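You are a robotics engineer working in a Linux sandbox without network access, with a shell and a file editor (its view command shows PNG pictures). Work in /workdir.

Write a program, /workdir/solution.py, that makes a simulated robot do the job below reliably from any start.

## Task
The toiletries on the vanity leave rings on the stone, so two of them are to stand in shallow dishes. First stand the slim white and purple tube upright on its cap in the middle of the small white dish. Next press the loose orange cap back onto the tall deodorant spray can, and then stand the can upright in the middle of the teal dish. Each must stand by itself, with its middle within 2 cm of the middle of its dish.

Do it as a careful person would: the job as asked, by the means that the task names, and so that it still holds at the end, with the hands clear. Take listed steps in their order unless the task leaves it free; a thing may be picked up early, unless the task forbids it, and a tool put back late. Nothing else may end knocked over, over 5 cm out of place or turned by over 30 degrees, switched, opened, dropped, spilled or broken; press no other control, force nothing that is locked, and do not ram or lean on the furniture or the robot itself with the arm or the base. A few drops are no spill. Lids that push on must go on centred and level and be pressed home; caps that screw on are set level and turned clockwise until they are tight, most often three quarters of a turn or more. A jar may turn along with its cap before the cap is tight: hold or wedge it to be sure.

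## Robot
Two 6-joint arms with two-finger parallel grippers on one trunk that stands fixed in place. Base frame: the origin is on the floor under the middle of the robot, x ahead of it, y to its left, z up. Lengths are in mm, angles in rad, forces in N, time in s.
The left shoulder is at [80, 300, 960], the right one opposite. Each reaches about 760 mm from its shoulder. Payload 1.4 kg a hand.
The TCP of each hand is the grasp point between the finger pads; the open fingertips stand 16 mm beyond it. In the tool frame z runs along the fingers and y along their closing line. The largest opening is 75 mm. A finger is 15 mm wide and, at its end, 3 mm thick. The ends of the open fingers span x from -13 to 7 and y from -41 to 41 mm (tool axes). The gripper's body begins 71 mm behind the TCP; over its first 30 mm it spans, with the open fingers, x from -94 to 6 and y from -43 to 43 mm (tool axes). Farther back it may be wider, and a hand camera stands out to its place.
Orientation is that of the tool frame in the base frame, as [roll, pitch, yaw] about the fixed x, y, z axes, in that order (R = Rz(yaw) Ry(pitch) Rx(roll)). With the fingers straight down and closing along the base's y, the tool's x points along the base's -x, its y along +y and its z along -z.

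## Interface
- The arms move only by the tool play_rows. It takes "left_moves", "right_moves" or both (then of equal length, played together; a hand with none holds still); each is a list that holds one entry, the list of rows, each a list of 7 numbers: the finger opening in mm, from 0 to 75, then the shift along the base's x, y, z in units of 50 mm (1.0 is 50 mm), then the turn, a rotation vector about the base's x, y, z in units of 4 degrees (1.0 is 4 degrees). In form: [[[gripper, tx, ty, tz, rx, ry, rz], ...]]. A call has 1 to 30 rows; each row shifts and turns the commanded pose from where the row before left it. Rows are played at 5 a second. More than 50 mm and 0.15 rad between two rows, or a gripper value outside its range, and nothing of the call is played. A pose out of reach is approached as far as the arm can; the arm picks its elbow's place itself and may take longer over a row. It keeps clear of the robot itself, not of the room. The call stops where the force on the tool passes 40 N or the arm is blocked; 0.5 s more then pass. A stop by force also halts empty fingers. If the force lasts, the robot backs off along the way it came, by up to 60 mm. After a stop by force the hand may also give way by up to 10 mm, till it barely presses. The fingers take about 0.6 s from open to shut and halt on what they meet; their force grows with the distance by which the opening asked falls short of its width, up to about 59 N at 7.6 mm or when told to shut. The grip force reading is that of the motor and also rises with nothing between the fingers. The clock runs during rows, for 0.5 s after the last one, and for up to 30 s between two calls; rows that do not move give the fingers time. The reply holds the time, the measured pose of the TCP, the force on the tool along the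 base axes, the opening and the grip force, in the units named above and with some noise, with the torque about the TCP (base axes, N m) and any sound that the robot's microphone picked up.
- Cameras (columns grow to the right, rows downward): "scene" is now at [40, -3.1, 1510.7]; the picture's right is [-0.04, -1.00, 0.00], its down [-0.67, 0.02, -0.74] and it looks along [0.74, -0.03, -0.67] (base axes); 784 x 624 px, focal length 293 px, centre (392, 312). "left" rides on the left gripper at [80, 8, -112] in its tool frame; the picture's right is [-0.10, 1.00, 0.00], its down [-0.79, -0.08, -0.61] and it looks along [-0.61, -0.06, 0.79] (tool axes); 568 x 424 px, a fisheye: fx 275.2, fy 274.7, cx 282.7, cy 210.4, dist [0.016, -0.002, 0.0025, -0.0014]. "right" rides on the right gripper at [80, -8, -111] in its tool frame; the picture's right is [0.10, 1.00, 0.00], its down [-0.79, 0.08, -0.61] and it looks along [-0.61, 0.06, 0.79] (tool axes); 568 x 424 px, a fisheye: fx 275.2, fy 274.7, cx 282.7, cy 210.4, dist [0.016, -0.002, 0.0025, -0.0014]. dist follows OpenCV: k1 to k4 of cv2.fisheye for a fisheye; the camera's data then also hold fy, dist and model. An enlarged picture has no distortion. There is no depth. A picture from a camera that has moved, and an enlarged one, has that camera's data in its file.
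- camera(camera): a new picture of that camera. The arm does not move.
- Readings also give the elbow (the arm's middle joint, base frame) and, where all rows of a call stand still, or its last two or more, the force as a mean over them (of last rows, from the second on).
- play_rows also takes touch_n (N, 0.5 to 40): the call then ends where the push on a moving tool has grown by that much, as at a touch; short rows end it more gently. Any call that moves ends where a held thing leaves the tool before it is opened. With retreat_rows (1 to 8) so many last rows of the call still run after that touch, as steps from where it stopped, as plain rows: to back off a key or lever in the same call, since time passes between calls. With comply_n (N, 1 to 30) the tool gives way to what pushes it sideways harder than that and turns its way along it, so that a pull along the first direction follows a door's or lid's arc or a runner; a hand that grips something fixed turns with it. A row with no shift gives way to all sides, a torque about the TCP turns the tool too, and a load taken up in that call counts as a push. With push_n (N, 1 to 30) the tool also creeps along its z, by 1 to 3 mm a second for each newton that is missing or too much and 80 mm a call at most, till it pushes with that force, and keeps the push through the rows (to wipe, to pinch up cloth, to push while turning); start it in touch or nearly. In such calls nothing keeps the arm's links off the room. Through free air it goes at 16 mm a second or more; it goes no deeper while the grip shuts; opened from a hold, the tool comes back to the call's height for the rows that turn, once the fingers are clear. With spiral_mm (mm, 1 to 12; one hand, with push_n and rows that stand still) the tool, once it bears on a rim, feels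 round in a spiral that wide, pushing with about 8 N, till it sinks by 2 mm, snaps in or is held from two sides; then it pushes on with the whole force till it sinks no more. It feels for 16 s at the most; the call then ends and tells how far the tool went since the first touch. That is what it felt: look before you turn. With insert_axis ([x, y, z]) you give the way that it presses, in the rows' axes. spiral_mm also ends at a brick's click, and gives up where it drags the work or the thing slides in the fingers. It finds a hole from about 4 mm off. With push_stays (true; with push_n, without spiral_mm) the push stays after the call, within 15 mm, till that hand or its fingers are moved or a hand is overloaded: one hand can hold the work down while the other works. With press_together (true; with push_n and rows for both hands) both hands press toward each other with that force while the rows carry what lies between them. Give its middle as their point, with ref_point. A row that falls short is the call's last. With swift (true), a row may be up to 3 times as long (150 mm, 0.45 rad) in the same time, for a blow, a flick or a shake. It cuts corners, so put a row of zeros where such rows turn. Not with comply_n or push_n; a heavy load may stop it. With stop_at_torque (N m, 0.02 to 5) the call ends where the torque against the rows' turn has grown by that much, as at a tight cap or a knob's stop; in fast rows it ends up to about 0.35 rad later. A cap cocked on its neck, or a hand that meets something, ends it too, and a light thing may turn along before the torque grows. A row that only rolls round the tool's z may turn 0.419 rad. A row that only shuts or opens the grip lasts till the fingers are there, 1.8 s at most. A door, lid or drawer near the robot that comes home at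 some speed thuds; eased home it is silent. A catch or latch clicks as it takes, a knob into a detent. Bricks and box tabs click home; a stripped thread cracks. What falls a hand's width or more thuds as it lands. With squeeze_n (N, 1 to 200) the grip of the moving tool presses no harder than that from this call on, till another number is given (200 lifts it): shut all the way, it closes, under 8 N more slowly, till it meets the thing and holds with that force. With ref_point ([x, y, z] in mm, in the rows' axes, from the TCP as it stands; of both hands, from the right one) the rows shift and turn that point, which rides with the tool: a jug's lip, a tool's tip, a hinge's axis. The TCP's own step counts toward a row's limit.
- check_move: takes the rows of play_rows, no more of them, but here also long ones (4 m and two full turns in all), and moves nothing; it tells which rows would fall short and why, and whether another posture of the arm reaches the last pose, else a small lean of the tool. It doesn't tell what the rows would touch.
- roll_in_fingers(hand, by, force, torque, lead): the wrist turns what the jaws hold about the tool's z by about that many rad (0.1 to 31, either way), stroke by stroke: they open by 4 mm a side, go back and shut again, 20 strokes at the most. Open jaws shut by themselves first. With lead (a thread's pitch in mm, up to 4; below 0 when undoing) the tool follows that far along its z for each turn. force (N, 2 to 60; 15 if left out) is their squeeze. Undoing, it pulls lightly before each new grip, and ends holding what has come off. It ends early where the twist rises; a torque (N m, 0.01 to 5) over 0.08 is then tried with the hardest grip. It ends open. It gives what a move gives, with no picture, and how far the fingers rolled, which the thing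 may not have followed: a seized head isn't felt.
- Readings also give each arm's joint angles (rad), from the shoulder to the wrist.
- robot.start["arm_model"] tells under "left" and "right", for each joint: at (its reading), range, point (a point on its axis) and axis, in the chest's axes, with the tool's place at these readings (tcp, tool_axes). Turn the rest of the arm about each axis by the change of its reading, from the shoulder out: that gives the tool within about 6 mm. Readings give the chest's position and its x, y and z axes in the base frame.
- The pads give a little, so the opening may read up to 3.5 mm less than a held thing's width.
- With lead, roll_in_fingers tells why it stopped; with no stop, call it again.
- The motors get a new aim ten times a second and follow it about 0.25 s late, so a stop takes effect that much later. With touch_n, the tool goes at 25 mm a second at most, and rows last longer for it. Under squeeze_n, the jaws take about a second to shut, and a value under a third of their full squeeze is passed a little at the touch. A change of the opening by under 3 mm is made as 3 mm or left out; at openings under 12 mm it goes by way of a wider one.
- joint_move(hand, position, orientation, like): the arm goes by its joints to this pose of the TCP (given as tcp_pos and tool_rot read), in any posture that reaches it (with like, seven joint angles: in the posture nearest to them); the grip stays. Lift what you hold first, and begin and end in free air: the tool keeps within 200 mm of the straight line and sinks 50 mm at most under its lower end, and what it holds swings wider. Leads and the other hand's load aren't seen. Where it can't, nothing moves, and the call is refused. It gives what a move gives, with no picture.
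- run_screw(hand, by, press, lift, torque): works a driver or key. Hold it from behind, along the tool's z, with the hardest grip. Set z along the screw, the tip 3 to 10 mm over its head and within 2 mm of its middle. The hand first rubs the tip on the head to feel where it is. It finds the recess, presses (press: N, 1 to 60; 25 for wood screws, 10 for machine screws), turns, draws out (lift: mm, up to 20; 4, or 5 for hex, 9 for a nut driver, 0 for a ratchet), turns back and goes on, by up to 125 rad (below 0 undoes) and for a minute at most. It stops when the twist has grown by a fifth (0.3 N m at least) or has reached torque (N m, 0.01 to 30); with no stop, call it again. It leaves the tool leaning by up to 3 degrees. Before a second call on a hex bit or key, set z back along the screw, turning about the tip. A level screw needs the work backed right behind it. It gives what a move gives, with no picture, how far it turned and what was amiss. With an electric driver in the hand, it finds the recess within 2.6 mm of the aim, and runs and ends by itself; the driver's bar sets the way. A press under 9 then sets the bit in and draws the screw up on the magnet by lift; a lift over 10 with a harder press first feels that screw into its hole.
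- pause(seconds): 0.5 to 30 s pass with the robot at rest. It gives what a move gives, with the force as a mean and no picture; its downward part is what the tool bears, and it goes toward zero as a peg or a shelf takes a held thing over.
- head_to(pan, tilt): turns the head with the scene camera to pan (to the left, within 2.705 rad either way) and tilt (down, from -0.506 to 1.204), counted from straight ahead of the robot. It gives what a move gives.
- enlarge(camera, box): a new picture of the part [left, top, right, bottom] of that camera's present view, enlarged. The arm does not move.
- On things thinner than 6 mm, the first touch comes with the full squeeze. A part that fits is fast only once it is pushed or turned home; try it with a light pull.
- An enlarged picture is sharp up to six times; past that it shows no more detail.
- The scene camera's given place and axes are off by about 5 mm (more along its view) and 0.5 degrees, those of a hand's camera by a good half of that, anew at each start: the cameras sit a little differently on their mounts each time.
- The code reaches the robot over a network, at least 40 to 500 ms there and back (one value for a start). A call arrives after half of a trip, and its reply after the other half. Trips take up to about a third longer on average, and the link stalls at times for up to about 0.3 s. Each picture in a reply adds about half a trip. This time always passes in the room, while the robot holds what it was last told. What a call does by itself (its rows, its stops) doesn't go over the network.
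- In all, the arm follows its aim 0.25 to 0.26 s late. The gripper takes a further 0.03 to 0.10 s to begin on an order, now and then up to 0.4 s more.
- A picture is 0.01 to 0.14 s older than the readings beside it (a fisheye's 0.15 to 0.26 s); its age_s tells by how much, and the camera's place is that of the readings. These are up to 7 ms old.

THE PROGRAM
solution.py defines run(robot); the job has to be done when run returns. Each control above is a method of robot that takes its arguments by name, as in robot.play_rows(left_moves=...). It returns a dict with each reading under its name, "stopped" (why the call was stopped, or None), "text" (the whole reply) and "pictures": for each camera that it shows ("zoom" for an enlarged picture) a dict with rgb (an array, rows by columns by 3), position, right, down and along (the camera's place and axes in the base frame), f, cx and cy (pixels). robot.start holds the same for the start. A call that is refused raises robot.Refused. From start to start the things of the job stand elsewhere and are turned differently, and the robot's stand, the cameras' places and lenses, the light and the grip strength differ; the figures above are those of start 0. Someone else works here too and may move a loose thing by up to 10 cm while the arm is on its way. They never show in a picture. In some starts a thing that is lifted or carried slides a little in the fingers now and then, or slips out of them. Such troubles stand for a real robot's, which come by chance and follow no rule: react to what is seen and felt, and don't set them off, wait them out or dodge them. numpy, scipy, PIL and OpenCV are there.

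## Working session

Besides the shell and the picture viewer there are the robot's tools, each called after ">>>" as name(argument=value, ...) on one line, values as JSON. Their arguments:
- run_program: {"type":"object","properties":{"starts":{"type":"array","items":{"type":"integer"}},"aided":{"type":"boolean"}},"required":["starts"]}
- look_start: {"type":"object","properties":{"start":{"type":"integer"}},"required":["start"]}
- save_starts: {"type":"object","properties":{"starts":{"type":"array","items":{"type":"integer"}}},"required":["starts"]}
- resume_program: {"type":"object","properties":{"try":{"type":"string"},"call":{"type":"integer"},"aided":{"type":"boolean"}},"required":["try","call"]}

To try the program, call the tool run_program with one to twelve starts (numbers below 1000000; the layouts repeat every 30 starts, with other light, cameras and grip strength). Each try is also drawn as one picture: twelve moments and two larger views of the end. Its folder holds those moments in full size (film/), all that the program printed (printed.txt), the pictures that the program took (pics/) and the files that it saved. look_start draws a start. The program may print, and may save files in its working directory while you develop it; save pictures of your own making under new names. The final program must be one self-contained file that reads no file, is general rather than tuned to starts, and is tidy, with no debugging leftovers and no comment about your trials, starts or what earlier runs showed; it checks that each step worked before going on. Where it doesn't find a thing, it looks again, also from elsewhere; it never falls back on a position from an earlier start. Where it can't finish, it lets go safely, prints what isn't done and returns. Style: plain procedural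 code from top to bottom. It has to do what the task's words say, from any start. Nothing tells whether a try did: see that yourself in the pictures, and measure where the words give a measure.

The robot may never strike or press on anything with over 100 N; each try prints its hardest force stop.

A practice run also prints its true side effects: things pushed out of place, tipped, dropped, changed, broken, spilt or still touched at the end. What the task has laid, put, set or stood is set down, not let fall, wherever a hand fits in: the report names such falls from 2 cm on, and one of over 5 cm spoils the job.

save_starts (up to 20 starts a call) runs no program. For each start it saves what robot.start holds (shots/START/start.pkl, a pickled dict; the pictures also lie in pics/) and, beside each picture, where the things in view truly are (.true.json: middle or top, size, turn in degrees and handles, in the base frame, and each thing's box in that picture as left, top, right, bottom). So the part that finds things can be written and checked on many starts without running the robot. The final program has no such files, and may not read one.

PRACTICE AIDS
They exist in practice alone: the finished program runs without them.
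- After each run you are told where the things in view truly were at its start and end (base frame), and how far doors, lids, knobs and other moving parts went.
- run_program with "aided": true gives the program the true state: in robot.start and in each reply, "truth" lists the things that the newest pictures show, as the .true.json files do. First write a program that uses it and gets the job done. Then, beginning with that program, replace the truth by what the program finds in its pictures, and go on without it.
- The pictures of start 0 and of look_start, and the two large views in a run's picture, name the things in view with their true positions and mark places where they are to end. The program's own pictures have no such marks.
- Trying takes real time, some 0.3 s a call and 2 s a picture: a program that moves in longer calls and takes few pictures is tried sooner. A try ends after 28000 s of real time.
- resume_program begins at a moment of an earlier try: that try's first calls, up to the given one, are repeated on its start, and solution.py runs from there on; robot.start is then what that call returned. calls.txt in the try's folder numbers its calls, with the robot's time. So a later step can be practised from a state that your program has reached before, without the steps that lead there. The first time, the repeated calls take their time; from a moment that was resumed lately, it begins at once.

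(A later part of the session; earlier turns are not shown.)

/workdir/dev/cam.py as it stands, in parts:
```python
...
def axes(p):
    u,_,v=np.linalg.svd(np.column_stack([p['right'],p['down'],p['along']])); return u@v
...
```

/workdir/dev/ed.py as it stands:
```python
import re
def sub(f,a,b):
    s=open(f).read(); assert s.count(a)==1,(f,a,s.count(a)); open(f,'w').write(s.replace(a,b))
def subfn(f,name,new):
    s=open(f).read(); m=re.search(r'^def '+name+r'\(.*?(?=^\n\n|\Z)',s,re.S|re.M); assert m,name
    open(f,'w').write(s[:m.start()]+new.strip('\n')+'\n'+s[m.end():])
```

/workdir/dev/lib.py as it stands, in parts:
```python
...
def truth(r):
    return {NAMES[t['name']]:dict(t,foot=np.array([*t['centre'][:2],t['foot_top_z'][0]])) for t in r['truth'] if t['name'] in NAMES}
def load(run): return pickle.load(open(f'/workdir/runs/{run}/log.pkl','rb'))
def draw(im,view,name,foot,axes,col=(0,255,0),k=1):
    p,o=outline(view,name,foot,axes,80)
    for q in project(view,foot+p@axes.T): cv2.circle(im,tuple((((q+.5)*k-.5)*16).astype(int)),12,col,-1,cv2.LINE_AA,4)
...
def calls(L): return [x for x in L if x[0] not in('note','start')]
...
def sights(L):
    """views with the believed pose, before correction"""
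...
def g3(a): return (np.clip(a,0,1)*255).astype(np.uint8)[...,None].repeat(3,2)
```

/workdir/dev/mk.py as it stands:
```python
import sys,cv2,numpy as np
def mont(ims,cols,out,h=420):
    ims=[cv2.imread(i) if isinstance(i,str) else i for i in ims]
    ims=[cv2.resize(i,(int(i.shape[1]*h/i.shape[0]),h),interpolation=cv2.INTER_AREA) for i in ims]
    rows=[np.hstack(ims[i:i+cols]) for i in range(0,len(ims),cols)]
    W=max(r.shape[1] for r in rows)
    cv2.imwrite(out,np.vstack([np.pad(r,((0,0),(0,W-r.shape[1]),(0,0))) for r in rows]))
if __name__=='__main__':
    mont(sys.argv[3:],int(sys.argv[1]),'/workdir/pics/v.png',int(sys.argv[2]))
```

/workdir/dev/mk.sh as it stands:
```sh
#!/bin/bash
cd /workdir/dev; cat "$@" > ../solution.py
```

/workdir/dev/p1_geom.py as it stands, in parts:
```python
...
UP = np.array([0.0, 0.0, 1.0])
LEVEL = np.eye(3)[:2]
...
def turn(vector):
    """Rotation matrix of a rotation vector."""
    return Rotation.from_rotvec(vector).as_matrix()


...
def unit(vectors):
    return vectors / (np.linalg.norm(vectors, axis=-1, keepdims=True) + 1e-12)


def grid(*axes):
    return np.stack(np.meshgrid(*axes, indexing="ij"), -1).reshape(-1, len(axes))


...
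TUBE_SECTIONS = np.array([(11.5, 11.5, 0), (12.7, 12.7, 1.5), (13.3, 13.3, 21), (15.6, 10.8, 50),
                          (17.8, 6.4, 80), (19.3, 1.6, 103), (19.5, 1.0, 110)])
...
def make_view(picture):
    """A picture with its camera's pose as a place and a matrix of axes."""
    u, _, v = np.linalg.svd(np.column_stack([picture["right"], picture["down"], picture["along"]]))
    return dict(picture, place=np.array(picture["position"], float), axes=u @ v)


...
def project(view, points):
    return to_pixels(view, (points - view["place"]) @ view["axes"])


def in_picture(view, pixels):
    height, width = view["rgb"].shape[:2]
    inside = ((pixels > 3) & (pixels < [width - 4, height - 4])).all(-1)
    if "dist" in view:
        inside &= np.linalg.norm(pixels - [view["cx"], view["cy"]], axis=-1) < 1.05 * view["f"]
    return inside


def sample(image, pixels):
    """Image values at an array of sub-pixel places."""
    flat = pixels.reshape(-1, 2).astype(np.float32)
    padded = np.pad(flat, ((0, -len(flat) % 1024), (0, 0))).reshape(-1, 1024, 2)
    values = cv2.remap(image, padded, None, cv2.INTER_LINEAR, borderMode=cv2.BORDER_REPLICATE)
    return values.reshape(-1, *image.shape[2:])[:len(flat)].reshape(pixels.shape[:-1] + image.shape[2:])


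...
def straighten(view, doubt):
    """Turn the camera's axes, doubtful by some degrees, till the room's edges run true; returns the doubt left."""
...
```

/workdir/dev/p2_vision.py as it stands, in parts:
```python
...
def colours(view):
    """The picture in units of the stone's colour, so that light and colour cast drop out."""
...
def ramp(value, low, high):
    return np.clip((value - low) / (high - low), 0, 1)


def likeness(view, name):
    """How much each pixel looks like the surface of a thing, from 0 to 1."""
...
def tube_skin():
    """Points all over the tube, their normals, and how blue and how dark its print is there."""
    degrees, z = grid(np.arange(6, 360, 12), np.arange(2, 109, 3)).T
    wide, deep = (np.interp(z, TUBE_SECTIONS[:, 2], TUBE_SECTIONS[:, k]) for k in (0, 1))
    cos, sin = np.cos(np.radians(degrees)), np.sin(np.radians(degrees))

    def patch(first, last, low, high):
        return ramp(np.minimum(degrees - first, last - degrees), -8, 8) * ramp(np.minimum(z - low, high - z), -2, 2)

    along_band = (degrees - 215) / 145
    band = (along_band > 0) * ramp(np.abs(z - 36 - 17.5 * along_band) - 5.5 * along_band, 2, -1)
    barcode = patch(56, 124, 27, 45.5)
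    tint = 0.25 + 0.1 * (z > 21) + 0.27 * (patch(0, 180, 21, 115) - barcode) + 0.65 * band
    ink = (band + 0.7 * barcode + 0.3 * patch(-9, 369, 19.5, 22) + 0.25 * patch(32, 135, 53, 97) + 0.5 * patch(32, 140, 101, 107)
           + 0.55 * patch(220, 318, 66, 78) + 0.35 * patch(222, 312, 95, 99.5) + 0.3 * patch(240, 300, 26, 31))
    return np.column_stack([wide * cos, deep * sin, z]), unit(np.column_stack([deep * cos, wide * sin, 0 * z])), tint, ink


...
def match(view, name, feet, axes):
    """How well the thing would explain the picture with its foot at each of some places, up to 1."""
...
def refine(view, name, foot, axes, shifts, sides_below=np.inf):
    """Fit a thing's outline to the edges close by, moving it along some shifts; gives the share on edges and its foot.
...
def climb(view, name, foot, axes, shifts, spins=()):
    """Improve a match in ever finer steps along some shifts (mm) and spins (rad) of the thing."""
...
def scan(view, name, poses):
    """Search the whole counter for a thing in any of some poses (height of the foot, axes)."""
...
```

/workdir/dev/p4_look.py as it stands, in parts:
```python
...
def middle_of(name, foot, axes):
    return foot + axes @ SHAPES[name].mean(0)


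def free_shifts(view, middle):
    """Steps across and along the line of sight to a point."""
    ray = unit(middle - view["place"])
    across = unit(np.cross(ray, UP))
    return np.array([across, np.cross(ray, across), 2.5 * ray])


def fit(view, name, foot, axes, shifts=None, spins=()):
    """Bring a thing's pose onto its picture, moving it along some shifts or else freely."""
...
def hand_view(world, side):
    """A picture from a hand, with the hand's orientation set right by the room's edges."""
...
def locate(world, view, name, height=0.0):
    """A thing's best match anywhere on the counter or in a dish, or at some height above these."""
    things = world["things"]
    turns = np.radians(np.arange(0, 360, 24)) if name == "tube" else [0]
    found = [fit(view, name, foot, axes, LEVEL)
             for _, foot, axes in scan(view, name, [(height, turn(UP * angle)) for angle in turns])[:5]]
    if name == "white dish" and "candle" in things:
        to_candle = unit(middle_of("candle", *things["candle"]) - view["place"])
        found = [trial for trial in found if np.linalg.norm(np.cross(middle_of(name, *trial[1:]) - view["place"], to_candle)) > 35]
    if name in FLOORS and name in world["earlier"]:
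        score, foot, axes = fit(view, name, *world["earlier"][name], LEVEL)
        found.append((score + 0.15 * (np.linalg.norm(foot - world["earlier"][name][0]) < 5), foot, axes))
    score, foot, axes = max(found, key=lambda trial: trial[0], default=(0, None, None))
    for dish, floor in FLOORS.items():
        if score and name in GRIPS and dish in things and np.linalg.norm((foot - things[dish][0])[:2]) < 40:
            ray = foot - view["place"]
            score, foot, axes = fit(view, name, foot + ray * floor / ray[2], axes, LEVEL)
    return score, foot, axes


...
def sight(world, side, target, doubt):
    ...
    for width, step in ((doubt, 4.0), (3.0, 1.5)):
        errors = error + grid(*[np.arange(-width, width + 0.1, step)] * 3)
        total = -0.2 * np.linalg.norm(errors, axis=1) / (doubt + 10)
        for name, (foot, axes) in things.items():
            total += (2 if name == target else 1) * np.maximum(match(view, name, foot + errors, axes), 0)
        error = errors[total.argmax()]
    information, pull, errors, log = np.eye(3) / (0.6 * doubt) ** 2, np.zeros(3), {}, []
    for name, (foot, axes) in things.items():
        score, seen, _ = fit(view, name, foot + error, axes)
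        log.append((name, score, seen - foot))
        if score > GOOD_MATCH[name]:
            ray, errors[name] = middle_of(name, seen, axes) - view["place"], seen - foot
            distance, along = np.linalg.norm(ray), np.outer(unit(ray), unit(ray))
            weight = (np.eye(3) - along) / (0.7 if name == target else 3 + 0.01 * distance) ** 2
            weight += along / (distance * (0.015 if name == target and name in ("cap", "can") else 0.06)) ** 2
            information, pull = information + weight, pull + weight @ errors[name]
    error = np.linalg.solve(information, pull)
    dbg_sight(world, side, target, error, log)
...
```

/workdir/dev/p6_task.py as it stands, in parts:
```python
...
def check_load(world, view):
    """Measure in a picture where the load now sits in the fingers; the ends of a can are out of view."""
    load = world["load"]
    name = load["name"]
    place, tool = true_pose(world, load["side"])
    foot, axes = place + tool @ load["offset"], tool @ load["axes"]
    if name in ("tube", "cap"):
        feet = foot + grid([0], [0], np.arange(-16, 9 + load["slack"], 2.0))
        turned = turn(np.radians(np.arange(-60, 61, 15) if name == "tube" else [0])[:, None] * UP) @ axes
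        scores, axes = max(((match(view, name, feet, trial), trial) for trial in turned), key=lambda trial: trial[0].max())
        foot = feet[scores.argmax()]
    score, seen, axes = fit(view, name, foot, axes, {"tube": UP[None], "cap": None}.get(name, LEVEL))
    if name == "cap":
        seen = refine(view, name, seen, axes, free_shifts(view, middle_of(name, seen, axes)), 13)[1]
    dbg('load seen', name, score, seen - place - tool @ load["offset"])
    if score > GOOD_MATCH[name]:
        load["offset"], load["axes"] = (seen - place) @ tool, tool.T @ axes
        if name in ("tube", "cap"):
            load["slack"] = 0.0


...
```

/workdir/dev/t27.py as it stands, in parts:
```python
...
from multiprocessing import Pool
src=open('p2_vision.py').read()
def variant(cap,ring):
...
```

```bash
cd /workdir/dev; awk '$1>=626 && $1<=640' ../runs/028_start5/detail.txt | cut -c1-170; awk '$1>=315 && $1<=322' ../runs/028_start5/detail.txt | cut -c1-170; echo; awk '$1>=100 && $1<=145 || $1>=290 && $1<=340' ../runs/028_start114/detail.txt | grep -v "load" | cut -c1-230
```

```text
626 load held tube gap 20.10 true [473.  18. 902.] tilt 0 belief-true [ 0.3  2.2 -0. ]
628 load lifted tube gap 20.10 true [470.  19. 915.] tilt 2 belief-true [0.1 3.4 1.2]
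629 load watch 0.95 0.0 tube gap 20.10 true [470.  19. 915.] tilt 2 belief-true [-0.   3.5  1.2]
629 put None left cost 0 room 31 pitch 44 yaw -23 open 56 way 52
631 load watch 0.90 0.0 tube gap 20.10 true [470.  19. 932.] tilt 2 belief-true [-0.6  4.6  0.9]
633 load watch 0.92 0.0 tube gap 20.10 true [470.  20. 939.] tilt 3 belief-true [-0.8  3.5  0.9]
634 !! ['stopped in row 4 (left hand): the held thing left the tool; the commanded pose is now the measured one']
635 load carried tube gap 0.00 true [496.  24. 900.] tilt 82 belief-true [-10.8   9.1  51.1]
637 load after stop tube gap 0.00 true [496.  24. 900.] tilt 82 belief-true [-11.3   7.9  -5.1]
637 load down tube gap 0.00 true [496.  24. 900.] tilt 82 belief-true [-11.3   7.9  -5.1]
638 load let go tube gap 56.10 true [496.  24. 900.] tilt 82 belief-true [-11.5   7.7  -5.1]
316 load watch 0.84 0.0 tube gap 20.70 true [501.  34. 944.] tilt 1 belief-true [-0.9  4.8 -0.4]
317 !! ['stopped in row 4 (left hand): the held thing left the tool; the commanded pose is now the measured one']
318 load carried tube gap 9.00 true [525.  39. 894.] tilt 5 belief-true [-7.2  9.1 51.1]
320 load after stop tube gap 9.00 true [525.  39. 894.] tilt 5 belief-true [-6.9  8.9  1. ]
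320 put None left cost 0 room 33 pitch 44 yaw -23 open 56 way 52
322 load watch 0.89 0.0 tube gap 9.00 true [524.  40. 912.] tilt 5 belief-true [-7.5  8.9  0.6]

104   found tube 0.53 [465.  123.5 895. ] [-8.  -0.8  0. ] 0
104 pick tube left cost 23 room 36 pitch 44 yaw -24 open 75 way 52
106  sight left tube shift [  2.8   9.8 -11. ] teal  0.61 [  8.1 -11.4  -3.8] candl 0.47 [-10.5   3.5   1.3] white 0.68 [-0.1  0.1  0.2] cap 0.93 [-3.5  0.6  0.9] can 0.30 [ 9.  -9.9 -3.4] tube 0.31 [  5.7   8.2 -13.9]
109   found tube 0.54 [465.8 123.2 895. ] [-7.3 -1.1  0. ] 0
109 pick tube left cost 23 room 35 pitch 44 yaw -24 open 75 way 52
111  sight left tube shift [  1.4   8.  -10.5] teal  0.59 [ 10.  -12.6  -5.4] candl 0.46 [-11.    4.1   2. ] white 0.68 [ 1.4 -1.9 -0.9] cap 0.93 [-5.4  1.   2.4] can 0.31 [-1.  -0.8 -0.2] tube 0.28 [-1.2 10.1 -9.4]
114   found tube 0.57 [474. 126. 895.] [1.  1.7 0. ] 0
114 pick tube left cost 23 room 32 pitch 44 yaw -23 open 75 way 52
116  sight left tube shift [  1.6   8.  -10. ] teal  0.64 [ 6.  -7.8 -2.4] candl 0.56 [-8.6  3.3  2.1] white 0.69 [ 0.1 -1.   0.7] cap 0.93 [-4.9  0.7  2.6] can 0.31 [ 10.4 -10.1  -4. ] tube 0.59 [ 2.3 -1.1 -1.3]
119  sight left tube shift [  1.6   7.9 -10. ] teal  0.54 [  8.9 -15.   -4.2] candl 0.73 [26.3 -3.  -5.2] white 0.62 [ 0.5 -1.5  0.1] cap 0.92 [-5.8  0.9  2.2] can 0.25 [-9.3  4.7 -0.3] tube 0.57 [-1.1  0.5  0.4]
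121  sight left tube shift [ 0.4  6.9 -5.6] teal  0.57 [ 11.2 -24.7   1.9] candl 0.41 [25.6 -6.3  2. ] white 0.60 [-1.6 -2.7  5.3] cap 0.85 [-7.3 -1.1  6.5] can 0.19 [-6.7 -0.6  6. ] tube 0.70 [ 24.3 -11.2  -4.3]
125   found tube 0.53 [465.2 123.5 895. ] [-7.8 -0.8  0. ] 0
125 pick tube left cost 23 room 36 pitch 44 yaw -24 open 75 way 52
127  sight left tube shift [  1.9   8.  -10.1] teal  0.55 [  9.6 -13.2  -5.5] candl 0.49 [-13.2   5.    1.8] white 0.68 [ 0.1 -0.5 -0. ] cap 0.93 [-4.4  0.9  2. ] can 0.32 [-0.1 -2.6 -1.1] tube 0.28 [  2.1   9.1 -10.7]
130   found tube 0.54 [465.8 123.2 895. ] [-7.3 -1.1  0. ] 0
130 pick tube left cost 23 room 35 pitch 44 yaw -24 open 75 way 52
132  sight left tube shift [  2.2   8.9 -10.4] teal  0.64 [  8.9 -11.9  -4.6] candl 0.48 [-11.1   3.7   1.7] white 0.65 [ 0.4 -0.9 -0.3] cap 0.93 [-4.5  0.9  1.8] can 0.30 [-0.9 -1.6  0.8] tube 0.32 [  1.2  10.  -11.7]
135   found tube 0.57 [474.8 126.2 895. ] [1.7 1.9 0. ] 0
135 pick tube left cost 23 room 31 pitch 44 yaw -23 open 75 way 52
137  sight left tube shift [  2.2   8.1 -10.7] teal  0.61 [ 6.4 -8.5 -2.6] candl 0.52 [-26.9   8.1   6.2] white 0.69 [ 0.4 -1.   0.5] cap 0.93 [-4.5  0.3  2.3] can 0.33 [ 14.4 -13.9  -4.3] tube 0.65 [ 0.6 -0.3 -0.4]
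140  sight left tube shift [  2.    8.2 -10.4] teal  0.60 [  8.6 -14.5  -2.9] candl 0.66 [23.5 -4.4 -3.3] white 0.59 [-0.2 -1.4  0.4] cap 0.93 [-4.6  0.3  1.7] can 0.28 [ 12.4 -13.8  -6.1] tube 0.59 [ 0.3 -0.1 -0.1]
142  sight left tube shift [ 1.1  7.5 -7.3] teal  0.56 [ 12.  -22.8   1. ] candl 0.42 [26.2 -4.8  1.3] white 0.59 [-0.8 -1.6  4.3] cap 0.86 [-7.3 -0.1  5.7] can 0.16 [-15.5   9.    3. ] tube 0.63 [15.5 -7.2 -2.8]
295   found tube 0.56 [522.9  19.5 902. ] [0.8 1.2 0. ] 0
295 pick tube left cost 23 room 20 pitch 44 yaw -31 open 75 way 52
297  sight left tube shift [  3.2   7.7 -12. ] teal  0.63 [ 4.5 -9.2 -4.6] candl 0.89 [-13.9  -0.8   2.2] white 0.49 [-8.8  4.9  9.5] cap 0.96 [-3.6 -2.6  1.7] can 0.32 [-4.5 -0.   0.5] tube 0.59 [ 3.2 -2.  -1.9]
300  sight left tube shift [  3.3   7.4 -11.4] teal  0.54 [  6.4 -12.9  -5.2] candl 0.78 [-14.5   0.2   1.7] white 0.48 [-7.5  3.6  6.9] cap 0.96 [-2.5 -2.3  1.6] can 0.26 [-3.9  0.   0.3] tube 0.57 [ 2.9 -1.8 -1.2]
302  sight left tube shift [ 1.9  7.5 -7.1] teal  0.53 [  5.  -10.    2.4] candl 0.56 [22.3  2.5  2.4] white 0.31 [-11.5  11.1  12.5] can 0.27 [-12.   -3.1   3.3] tube 0.68 [ 21.8 -14.6  -3.8]
306   found tube 0.56 [522.6  19.5 902. ] [0.6 1.2 0. ] 0
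306 pick tube left cost 23 room 20 pitch 44 yaw -31 open 75 way 52
308  sight left tube shift [  5.6   6.6 -13.7] teal  0.71 [ 2.6 -1.5 -3.1] candl 0.89 [-11.2   0.    1.2] white 0.47 [-5.3  3.1  6.6] cap 0.97 [-1.7 -2.8  0.5] can 0.32 [-1.5  0.7 -0.7] tube 0.55 [-4.1  2.9  2.4]
311  sight left tube shift [  4.    7.4 -11.6] teal  0.68 [ 3.2 -6.  -2.2] candl 0.80 [ 9.5 -2.2 -2.6] white 0.39 [ 0.2 -1.8  0.2] cap 0.96 [-1.9 -2.6  1. ] can 0.26 [-2.5 -0.8  1.1] tube 0.61 [ 2.7 -1.8 -1.1]
313  sight left tube shift [ 2.4  7.1 -7.3] teal  0.47 [  4.7 -10.3   3.1] candl 0.52 [10.6  1.1  2.5] white 0.33 [-11.   11.   12.3] can 0.26 [-11.6  -4.3   2.8] tube 0.64 [ 21.8 -14.8  -3.9]
317   found tube 0.56 [522.6  19.8 902. ] [0.6 1.5 0. ] 0
317 pick tube left cost 23 room 20 pitch 44 yaw -31 open 75 way 52
319  sight left tube shift [  3.6   7.7 -13.2] teal  0.71 [ 0.6 -2.1 -1.8] candl 0.87 [-13.   -0.3   1.8] white 0.48 [-10.    6.4  10.5] cap 0.96 [-3.  -2.7  0.4] can 0.32 [-3.3 -0.   0.6] tube 0.59 [ 5.8 -3.9 -3.4]
322  sight left tube shift [  3.8   7.9 -12. ] teal  0.63 [ 4.3 -8.1 -4.3] candl 0.73 [ 2.6 -1.  -2.9] white 0.46 [-7.7  3.9  6.7] cap 0.96 [-2.5 -2.1  0.7] can 0.26 [-2.3 -0.6 -0.4] tube 0.58 [ 3.3 -2.2 -1.3]
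324  sight left tube shift [ 2.6  7.9 -7.6] teal  0.51 [ 2.5 -7.7  3.7] candl 0.52 [19.7  0.8  2.3] white 0.26 [-7.5  5.8  9.6] can 0.27 [-14.3  -2.6   4.4] tube 0.64 [ 21.  -14.1  -3.9]
328   found tube 0.55 [522.4  20.3 902. ] [0.3 2.  0. ] 0
328 pick tube left cost 23 room 20 pitch 44 yaw -31 open 75 way 52
330  sight left tube shift [  4.3   7.4 -12.7] teal  0.71 [ 1.  -1.7 -1.7] candl 0.89 [-13.1  -0.9   2. ] white 0.47 [-7.2  4.   8.1] cap 0.97 [-3.8 -2.6  1.2] can 0.32 [-2.4  0.3  0.4] tube 0.62 [ 2.1 -1.4 -1.2]
333  sight left tube shift [ 4.   8.5 -9.7] teal  0.66 [ 3.  -5.5  0.4] candl 0.76 [-2.1 -0.3  1.2] white 0.43 [-7.9  5.3  9.9] cap 0.96 [-1.5 -2.1  2.5] can 0.26 [-1.5 -1.   3.9] tube 0.65 [13.7 -9.4 -5.9]
335  sight left tube shift [ 2.4  8.3 -8.1] teal  0.51 [  4.8 -10.2   2.1] candl 0.53 [12.2  2.6  1.8] white 0.27 [-14.3   9.2  13.1] can 0.27 [-12.7  -2.8   3. ] tube 0.62 [ 16.4 -11.1  -2.6]
```

```bash
cd /workdir/dev; cat > v10.py <<'E'
from lib import *
from PIL import Image
run=sys.argv[1]; ns=[int(x) for x in sys.argv[2].split(',')]
L=load(run); ims=[]
for n,w,side,target,T in sights(L):
    if n in ns:
        view=hand_view(w,side); foot,axes=w['things']['tube']
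        s,f,a=fit(view,'tube',foot,axes)
        print(n,'belief turn',np.degrees(np.arctan2(axes[1,0],axes[0,0])).round(),'true',T['tube'].get('turn_deg',T['tube'].get('turn')),'fit',round(s,2),f-foot,np.degrees(np.arctan2(a[1,0],a[0,0])).round())
        im=cv2.resize(view['rgb'],None,fx=2,fy=2,interpolation=cv2.INTER_CUBIC); draw(im,view,'tube',foot,axes,k=2); draw(im,view,'tube',f,a,(255,0,0),k=2)
        ims.append(im[:700,400:780])
Image.fromarray(np.hstack(ims)).save('/workdir/pics/v.png'); print(T['tube'])
E
python v10.py 028_start114 106,116,119,121
```

```text
106 belief turn -135.0 true None fit 0.3 [-2.1 10.  -8.6] -143.0
116 belief turn -3.0 true None fit 0.59 [ 3.5 -1.4 -2.2] -6.0
119 belief turn -3.0 true None fit 0.57 [-0.4  0.4  0.4] -7.0
121 belief turn -3.0 true None fit 0.7 [ 25.5 -10.2  -8.6] -7.0
{'name': 'night serum', 'centre': [522.0, 19.0, 957.0], 'size': [39.0, 27.0, 110.0], 'yaw': -16.0, 'tilt': 0, 'foot_top_z': [902.0, 1012.0], 'foot': array([522.,  19., 902.])}
```

View /workdir/pics/v.png

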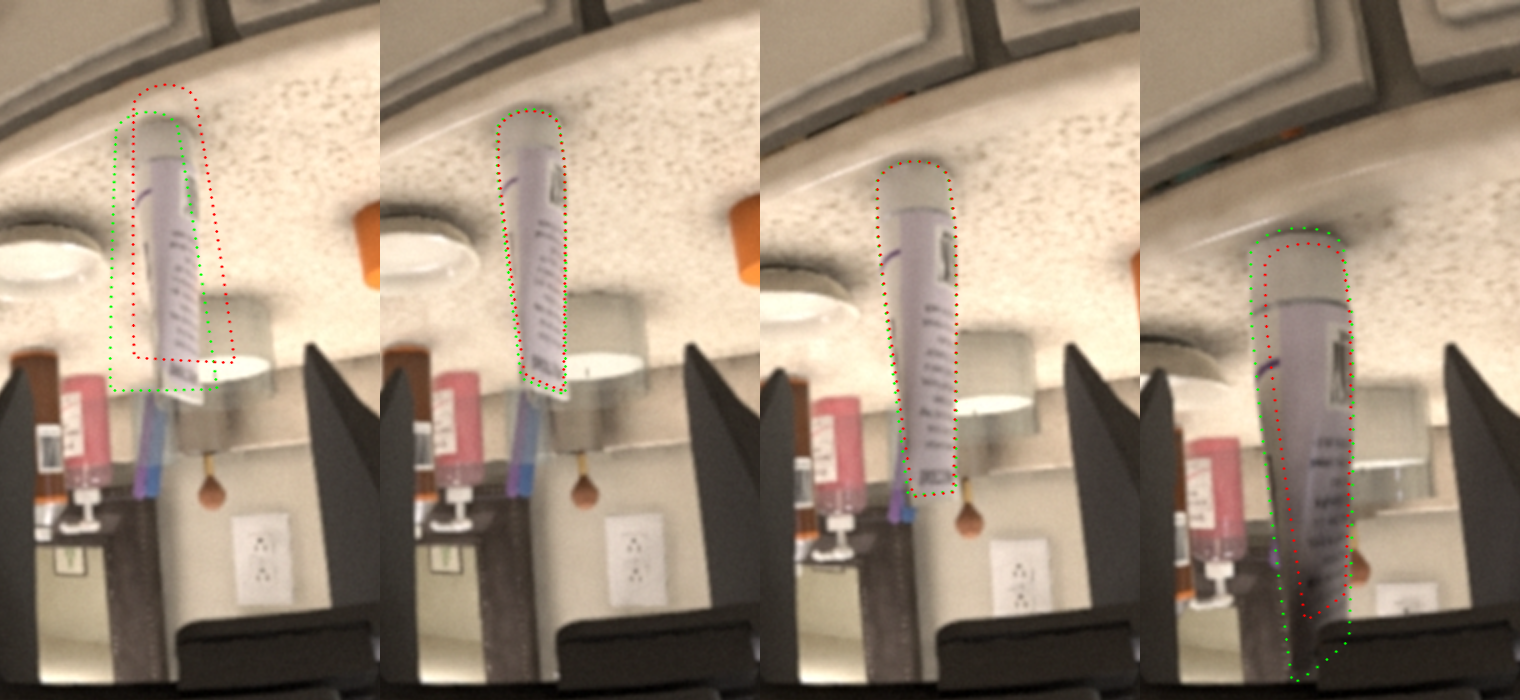

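```bash
cd /workdir/dev; cat t28.py | head -30; cat > t39.py <<'E'
from lib import *
import os
# head views: rank of the best tube candidate
for run in sorted(os.path.basename(d) for p in sys.argv[1:] for d in glob.glob(f'/workdir/runs/{p}*')):
    L=load(run); C=calls(L); T={}; out=[]; seen=None; cnt=0
    for n,(k,a,r) in enumerate(C):
        if 'truth' in r: T.update(truth(r))
        if k=='enlarge' and 'tube' in T and T['tube']['tilt']<3:
            key=(tuple(T['tube']['centre']),T['tube']['yaw'])
            if key==seen and run!='028_start114' or cnt>=(8 if run=='028_start114' else 2): continue
            seen=key; cnt+=1
            sc=make_view(C[n-1][2]['pictures']['scene']); A0=sc['axes']; straighten(sc,0.7)
            v=make_view(r['pictures']['zoom']); v['axes']=sc['axes']@A0.T@v['axes']
            found=[fit(v,'tube',f,ax,LEVEL) for _,f,ax in scan(v,'tube',[(0,turn(UP*g)) for g in np.radians(np.arange(0,360,24))])[:12]]
            s=np.array([x[0] for x in found]); b=s.argmax(); b5=s[:5].argmax()
            dy=lambda x:round((np.degrees(np.arctan2(x[2][1,0],x[2][0,0]))-T['tube']['yaw']+180)%360-180)
            out.append(f"{s[b5]:.2f}/{dy(found[b5])}"+(f" -> #{b} {s[b]:.2f}/{dy(found[b])}" if s[b]>s[b5]+0.01 else ''))
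    print(run[-12:],' | '.join(out))
E
time python t39.py 028 021 018 017
```

```text
# survey regression: best tube score and best elsewhere, on logged overviews
from lib import *
import os
from multiprocessing import Pool
def views(L):
    T={}
    for j,x in enumerate(L):
        if x[0]!='note' and 'truth' in x[2]: T.update(truth(x[2]))
        if x[0]=='enlarge' and L[j-1][0]=='camera':
            sc=make_view(L[j-1][2]['pictures']['scene']); A0=sc['axes']; straighten(sc,0.7)
            v=make_view(x[2]['pictures']['zoom']); v['axes']=sc['axes']@A0.T@v['axes']
            yield v,dict(T)
def job(run):
    out=[]; V=list(views(load(run)))
    for v,T in V[:1]+V[1:][-1:]:
        if 'tube' not in T: continue
        t=time.time()
        S=scan(v,'tube',[(0,turn(UP*a)) for a in np.radians(np.arange(0,360,24))])
        near=[s for s in S if np.linalg.norm((s[1]-T['tube']['foot'])[:2])<30]; far=[s for s in S if np.linalg.norm((s[1]-T['tube']['foot'])[:2])>=30]
        b=lambda X:max([fit(v,'tube',f,A,LEVEL)[:2] for _,f,A in X[:3]],key=lambda t:t[0],default=(0,np.zeros(3)))
        out.append((run,b(near)[0],b(far)[0],b(far)[1]-T['white dish']['foot'],time.time()-t))
    return out
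if __name__=='__main__':
  runs=[r for r in sorted(os.listdir('/workdir/runs')) if r>=sys.argv[1] and os.path.exists(f'/workdir/runs/{r}/log.pkl')]
  with Pool(2) as p:
    for o in p.map(job,runs): print(o[0][0],' | '.join('%.2f %.2f %s %.1fs'%x[1:] for x in o))
017_start1 0.60/-3
017_start25 0.75/-5
017_start5 0.77/-6
017_start63 0.81/-8
017_start71 0.79/-3
017_start72 0.79/-13
018_start100 0.80/-5 | 0.74/-2
018_start101 0.78/-4 | 0.74/-3
018_start102 0.81/-11 | 0.77/-7
018_start103 0.63/1
018_start104 0.79/-5 | 0.74/-2
018_start105 0.74/6 | 0.73/2
021_start113 0.85/-5 | 0.81/-3
021_start114 0.59/-2 | 0.53/-7
021_start115 0.76/-4 | 0.71/-2
021_start116 0.80/-6 | 0.76/-6
021_start117 0.57/-1 | 0.56/-4
021_start118 0.84/0 | 0.81/-1
021_start119 0.48/-126 | 0.54/-6
021_start136 0.82/1 | 0.78/-2
028_start114 0.56/-4 | 0.55/-4 | 0.53/-132 -> #8 0.58/0 | 0.54/-132 -> #6 0.58/0 | 0.57/0 | 0.53/-133 -> #10 0.57/0 | 0.54/-133 -> #8 0.58/1 | 0.57/0
028_start5 0.77/-6 | 0.77/-2
real	2m10.412s
user	2m11.909s
sys	0m3.869s
```

```bash
cd /workdir/dev; cat > v11.py <<'E'
from lib import *
from PIL import Image
rows=[]
for run in sys.argv[1:]:
    L=load(run); C=calls(L); T={}
    for n,(k,a,r) in enumerate(C):
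        if 'truth' in r: T.update(truth(r))
        if k=='enlarge': break
    sc=make_view(C[n-1][2]['pictures']['scene']); A0=sc['axes']; straighten(sc,0.7)
    v=make_view(r['pictures']['zoom']); v['axes']=sc['axes']@A0.T@v['axes']
    ax=turn(UP*np.radians(T['tube']['yaw'])); feet=T['tube']['foot']+grid(np.arange(-10,11,2),np.arange(-10,11,2),[0])
    s,f,a=fit(v,'tube',feet[match(v,'tube',feet,ax).argmax()],ax,LEVEL); print(run,round(s,2),T['tube']['yaw'],v['rgb'].shape)
    c=project(v,f+55*UP).astype(int); K=4; sl=np.s_[max(0,c[1]-55):c[1]+55,c[0]-30:c[0]+30]
    big=lambda im:cv2.resize(im,None,fx=K,fy=K,interpolation=cv2.INTER_CUBIC)
    im=big(v['rgb']); draw(im,v,'tube',f,a,k=K); SL=np.s_[sl[0].start*K:sl[0].stop*K,sl[1].start*K:sl[1].stop*K]
    skin,normals,tint,ink=tube_skin(); facing=normals@unit((v['place']-f)@a*[1,1,0])>0.35
    m=np.full_like(im,23)
    for q,t in zip(project(v,f+skin[facing]@a.T),tint[facing]): cv2.circle(m,tuple(((q+.5)*K).astype(int)),4,[int(min(t,1)*255)]*3,-1)
    rows.append(np.hstack([im[SL],big(g3(likeness(v,'tube')))[SL],m[SL]]))
Image.fromarray(np.vstack([np.hstack(rows[:2]),np.hstack(rows[2:4])])).save('/workdir/pics/v.png')
E
python v11.py 021_start114 021_start117 021_start119 021_start118
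```

```text
021_start114 0.58 7.0 (624, 784, 3)
021_start117 0.58 7.0 (624, 784, 3)
021_start119 0.58 12.0 (624, 784, 3)
021_start118 0.84 -167.0 (624, 784, 3)
```

View /workdir/pics/v.png

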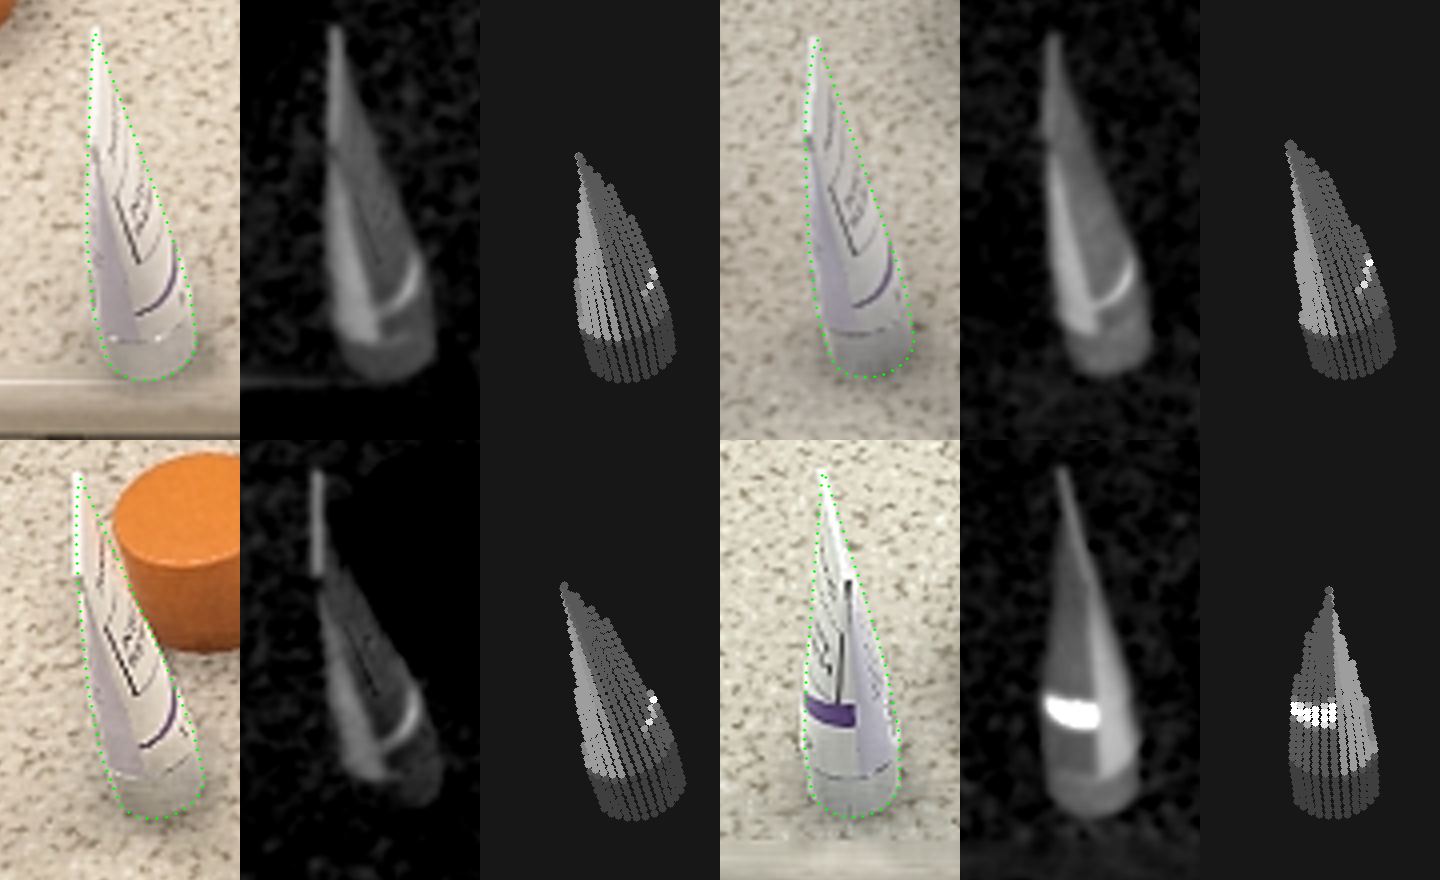

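```bash
cd /workdir/dev; cat > t40.py <<'E'
from lib import *
import os
from PIL import Image
deg,z=grid(np.arange(1,360,3),np.arange(1,110,1)).T
wide,deep=(np.interp(z,TUBE_SECTIONS[:,2],TUBE_SECTIONS[:,k]) for k in(0,1)); c,s=np.cos(np.radians(deg)),np.sin(np.radians(deg))
P=np.column_stack([wide*c,deep*s,z]); N=unit(np.column_stack([deep*c,wide*s,0*z]))
acc=np.zeros((3,len(P))); V=[]
for run in sorted(os.path.basename(d) for p in ('016','017','018','021') for d in glob.glob(f'/workdir/runs/{p}_*')):
    L=load(run); cnt=0
    for n,w,side,target,T in sights(L):
        if target!='tube': continue
        cnt+=1
        if cnt!=2: continue
        view=hand_view(w,side); foot,axes=w['things']['tube']
        T0=truth(L[0][2]); 
        if 'tube' not in T0: continue
        axes=turn(UP*np.radians(T0['tube']['yaw']))
        sc,f,a=climb(view,'tube',foot,axes,free_shifts(view,foot+55*UP)[:2])
        px=project(view,f+P@a.T); wt=np.clip(N@unit((view['place']-f)@a*[1,1,0])-0.3,0,1)*in_picture(view,px)
        light=np.log(colours(view)[...,1]); d=np.minimum(cv2.morphologyEx(light,cv2.MORPH_BLACKHAT,np.ones((21,21))),1)
        acc+=[wt,wt*sample(likeness(view,'tube'),px),wt*sample(d,px)]
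skin,normals,tint,ink=tube_skin()
im=lambda a,sh:cv2.resize(g3(a.reshape(sh).T[::-1]),(720,440),interpolation=cv2.INTER_NEAREST)
out=np.vstack([np.hstack([im(acc[1]/(acc[0]+1e-6),(120,-1)),im(2*acc[2]/(acc[0]+1e-6),(120,-1))]),np.hstack([im(tint,(30,-1)),im(ink,(30,-1))])]).copy()
for x in range(0,1440,60): cv2.line(out,(x,430),(x,450),(255,0,0),1); cv2.putText(out,str(x//2%360),(x+2,460),0,0.4,(255,80,80))
for y in range(0,110,10): cv2.putText(out,str(y),(722,440-4*y),0,0.4,(255,80,80)); cv2.line(out,(715,440-4*y),(725,440-4*y),(255,0,0),1)
Image.fromarray(out).save('/workdir/pics/v.png')
E
python t40.py
```

```text
(no output)
```

View /workdir/pics/v.png

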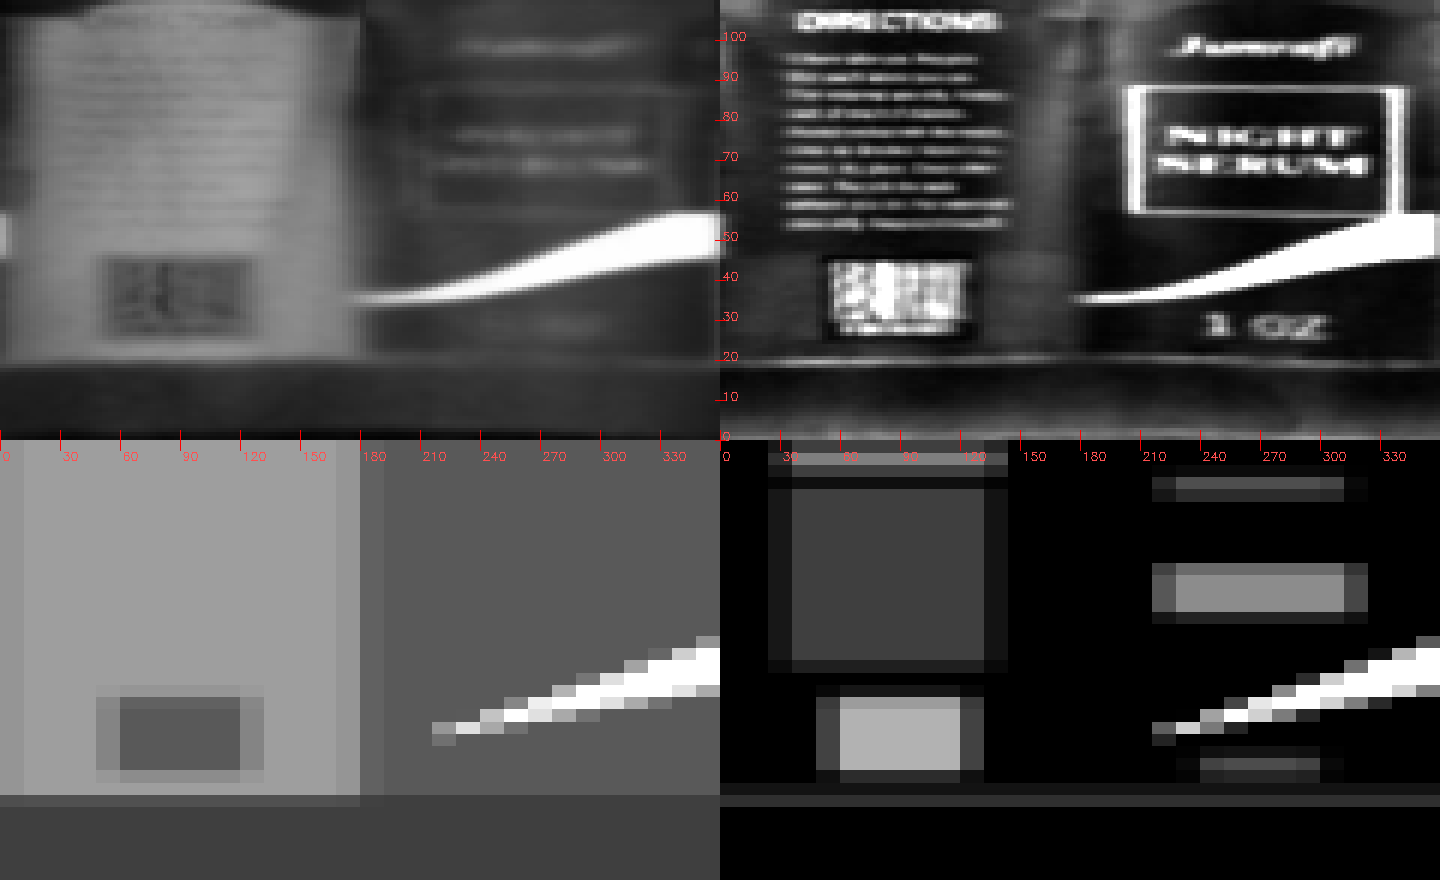

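```bash
cd /workdir/dev; python - <<'E'
from ed import *
sub('p2_vision.py','''    along_band = (degrees - 215) / 145
    band = (along_band > 0) * ramp(np.abs(z - 36 - 17.5 * along_band) - 5.5 * along_band, 2, -1)
    barcode = patch(56, 124, 27, 45.5)
''','''    band = (degrees > 180) * ramp(np.abs(z - 43.2 - 8 * cos) - 2.6 * (1 + cos), 2, -1)
    barcode, frame = patch(56, 124, 27, 45.5), patch(202, 214, 56, 88) + patch(331, 343, 56, 88)
''')
sub('p2_vision.py','''    ink = (band + 0.7 * barcode + 0.3 * patch(-9, 369, 19.5, 22) + 0.25 * patch(32, 135, 53, 97) + 0.5 * patch(32, 140, 101, 107)
           + 0.55 * patch(220, 318, 66, 78) + 0.35 * patch(222, 312, 95, 99.5) + 0.3 * patch(240, 300, 26, 31))
''','''    ink = (band + 0.7 * (barcode + frame) + 0.3 * patch(-9, 369, 18.5, 21.5)
           + 0.25 * patch(32, 135, 53, 97) + 0.5 * patch(35, 140, 102, 107)
           + 0.55 * patch(220, 322, 66, 78) + 0.45 * patch(226, 318, 96, 101) + 0.3 * patch(242, 304, 26, 31))
''')
E
python v11.py 021_start114 021_start117 021_start119 021_start118; time python t39.py 028 021 018 017
```

```text
021_start114 0.66 7.0 (624, 784, 3)
021_start117 0.64 7.0 (624, 784, 3)
021_start119 0.67 12.0 (624, 784, 3)
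021_start118 0.86 -167.0 (624, 784, 3)
017_start1 0.68/-3
017_start25 0.75/7
017_start5 0.77/-6
017_start63 0.81/-8
017_start71 0.81/-1
017_start72 0.78/-13
018_start100 0.82/-3 | 0.76/0
018_start101 0.80/-4 | 0.75/-1
018_start102 0.80/-11 | 0.77/-6
018_start103 0.69/-3
018_start104 0.77/-1 | 0.72/-2
018_start105 0.73/6 | 0.73/3
021_start113 0.86/-5 | 0.83/-3
021_start114 0.66/-4 | 0.60/-1
021_start115 0.77/-4 | 0.73/1
021_start116 0.81/-6 | 0.78/-3
021_start117 0.64/-3 | 0.63/-4
021_start118 0.87/0 | 0.84/-1
021_start119 0.66/-1 | 0.61/-1
021_start136 0.84/1 | 0.81/0
028_start114 0.62/-1 | 0.63/0 | 0.65/-1 | 0.66/-1 | 0.64/-3 | 0.64/-1 | 0.65/-1 | 0.64/-4
028_start5 0.76/-6 | 0.77/-2
real	2m9.497s
user	2m3.857s
sys	0m5.506s
```

```bash
cd /workdir/dev; python - <<'E'
from ed import *
sub('p4_look.py','''        score, seen, _ = fit(view, name, foot + error, axes)
''','''        shifts = free_shifts(view, middle_of(name, foot + error, axes))
        # Close by, the hand's shadow hides the tube's top, so its size says nothing of its distance.
        score, seen, _ = fit(view, name, foot + error, axes, shifts[:2] if name == "tube" and doubt < 10 else shifts)
''')
sub('p4_look.py','for angle in turns])[:5]]','for angle in turns])[:8 if name == "tube" else 5]]')
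subfn('p4_look.py','fit','''
def fit(view, name, foot, axes, shifts):
    """Bring a thing's pose onto its picture, moving it along some shifts."""
    if name == "tube":
        return climb(view, name, foot, axes, shifts, [0.04 * axes[:, 2]])
    score, foot, axes = climb(view, name, foot, axes, shifts)
    return score, refine(view, name, foot, axes, shifts)[1], axes
''')
sub('p6_task.py','''    score, seen, axes = fit(view, name, foot, axes, {"tube": UP[None], "cap": None}.get(name, LEVEL))
    if name == "cap":
        seen = refine(view, name, seen, axes, free_shifts(view, middle_of(name, seen, axes)), 13)[1]
''','''    shifts = {"tube": UP[None], "cap": free_shifts(view, middle_of(name, foot, axes))}.get(name, LEVEL)
    score, seen, axes = fit(view, name, foot, axes, shifts)
    if name == "cap":
        seen = refine(view, name, seen, axes, shifts, 13)[1]
''')
E
grep -n "fit(" p[1-6]_*.py | cut -c1-150; ./mk.sh p[1-6]_*.py dbg.py
```

```text
p4_look.py:17:def fit(view, name, foot, axes, shifts):
p4_look.py:54:    found = [fit(view, name, foot, axes, LEVEL)
p4_look.py:60:        score, foot, axes = fit(view, name, *world["earlier"][name], LEVEL)
p4_look.py:66:            score, foot, axes = fit(view, name, foot + ray * floor / ray[2], axes, LEVEL)
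p4_look.py:108:        score, seen, _ = fit(view, name, foot + error, axes, shifts[:2] if name == "tube" and doubt < 10 else shifts)
p6_task.py:123:    score, seen, axes = fit(view, name, foot, axes, shifts)
```

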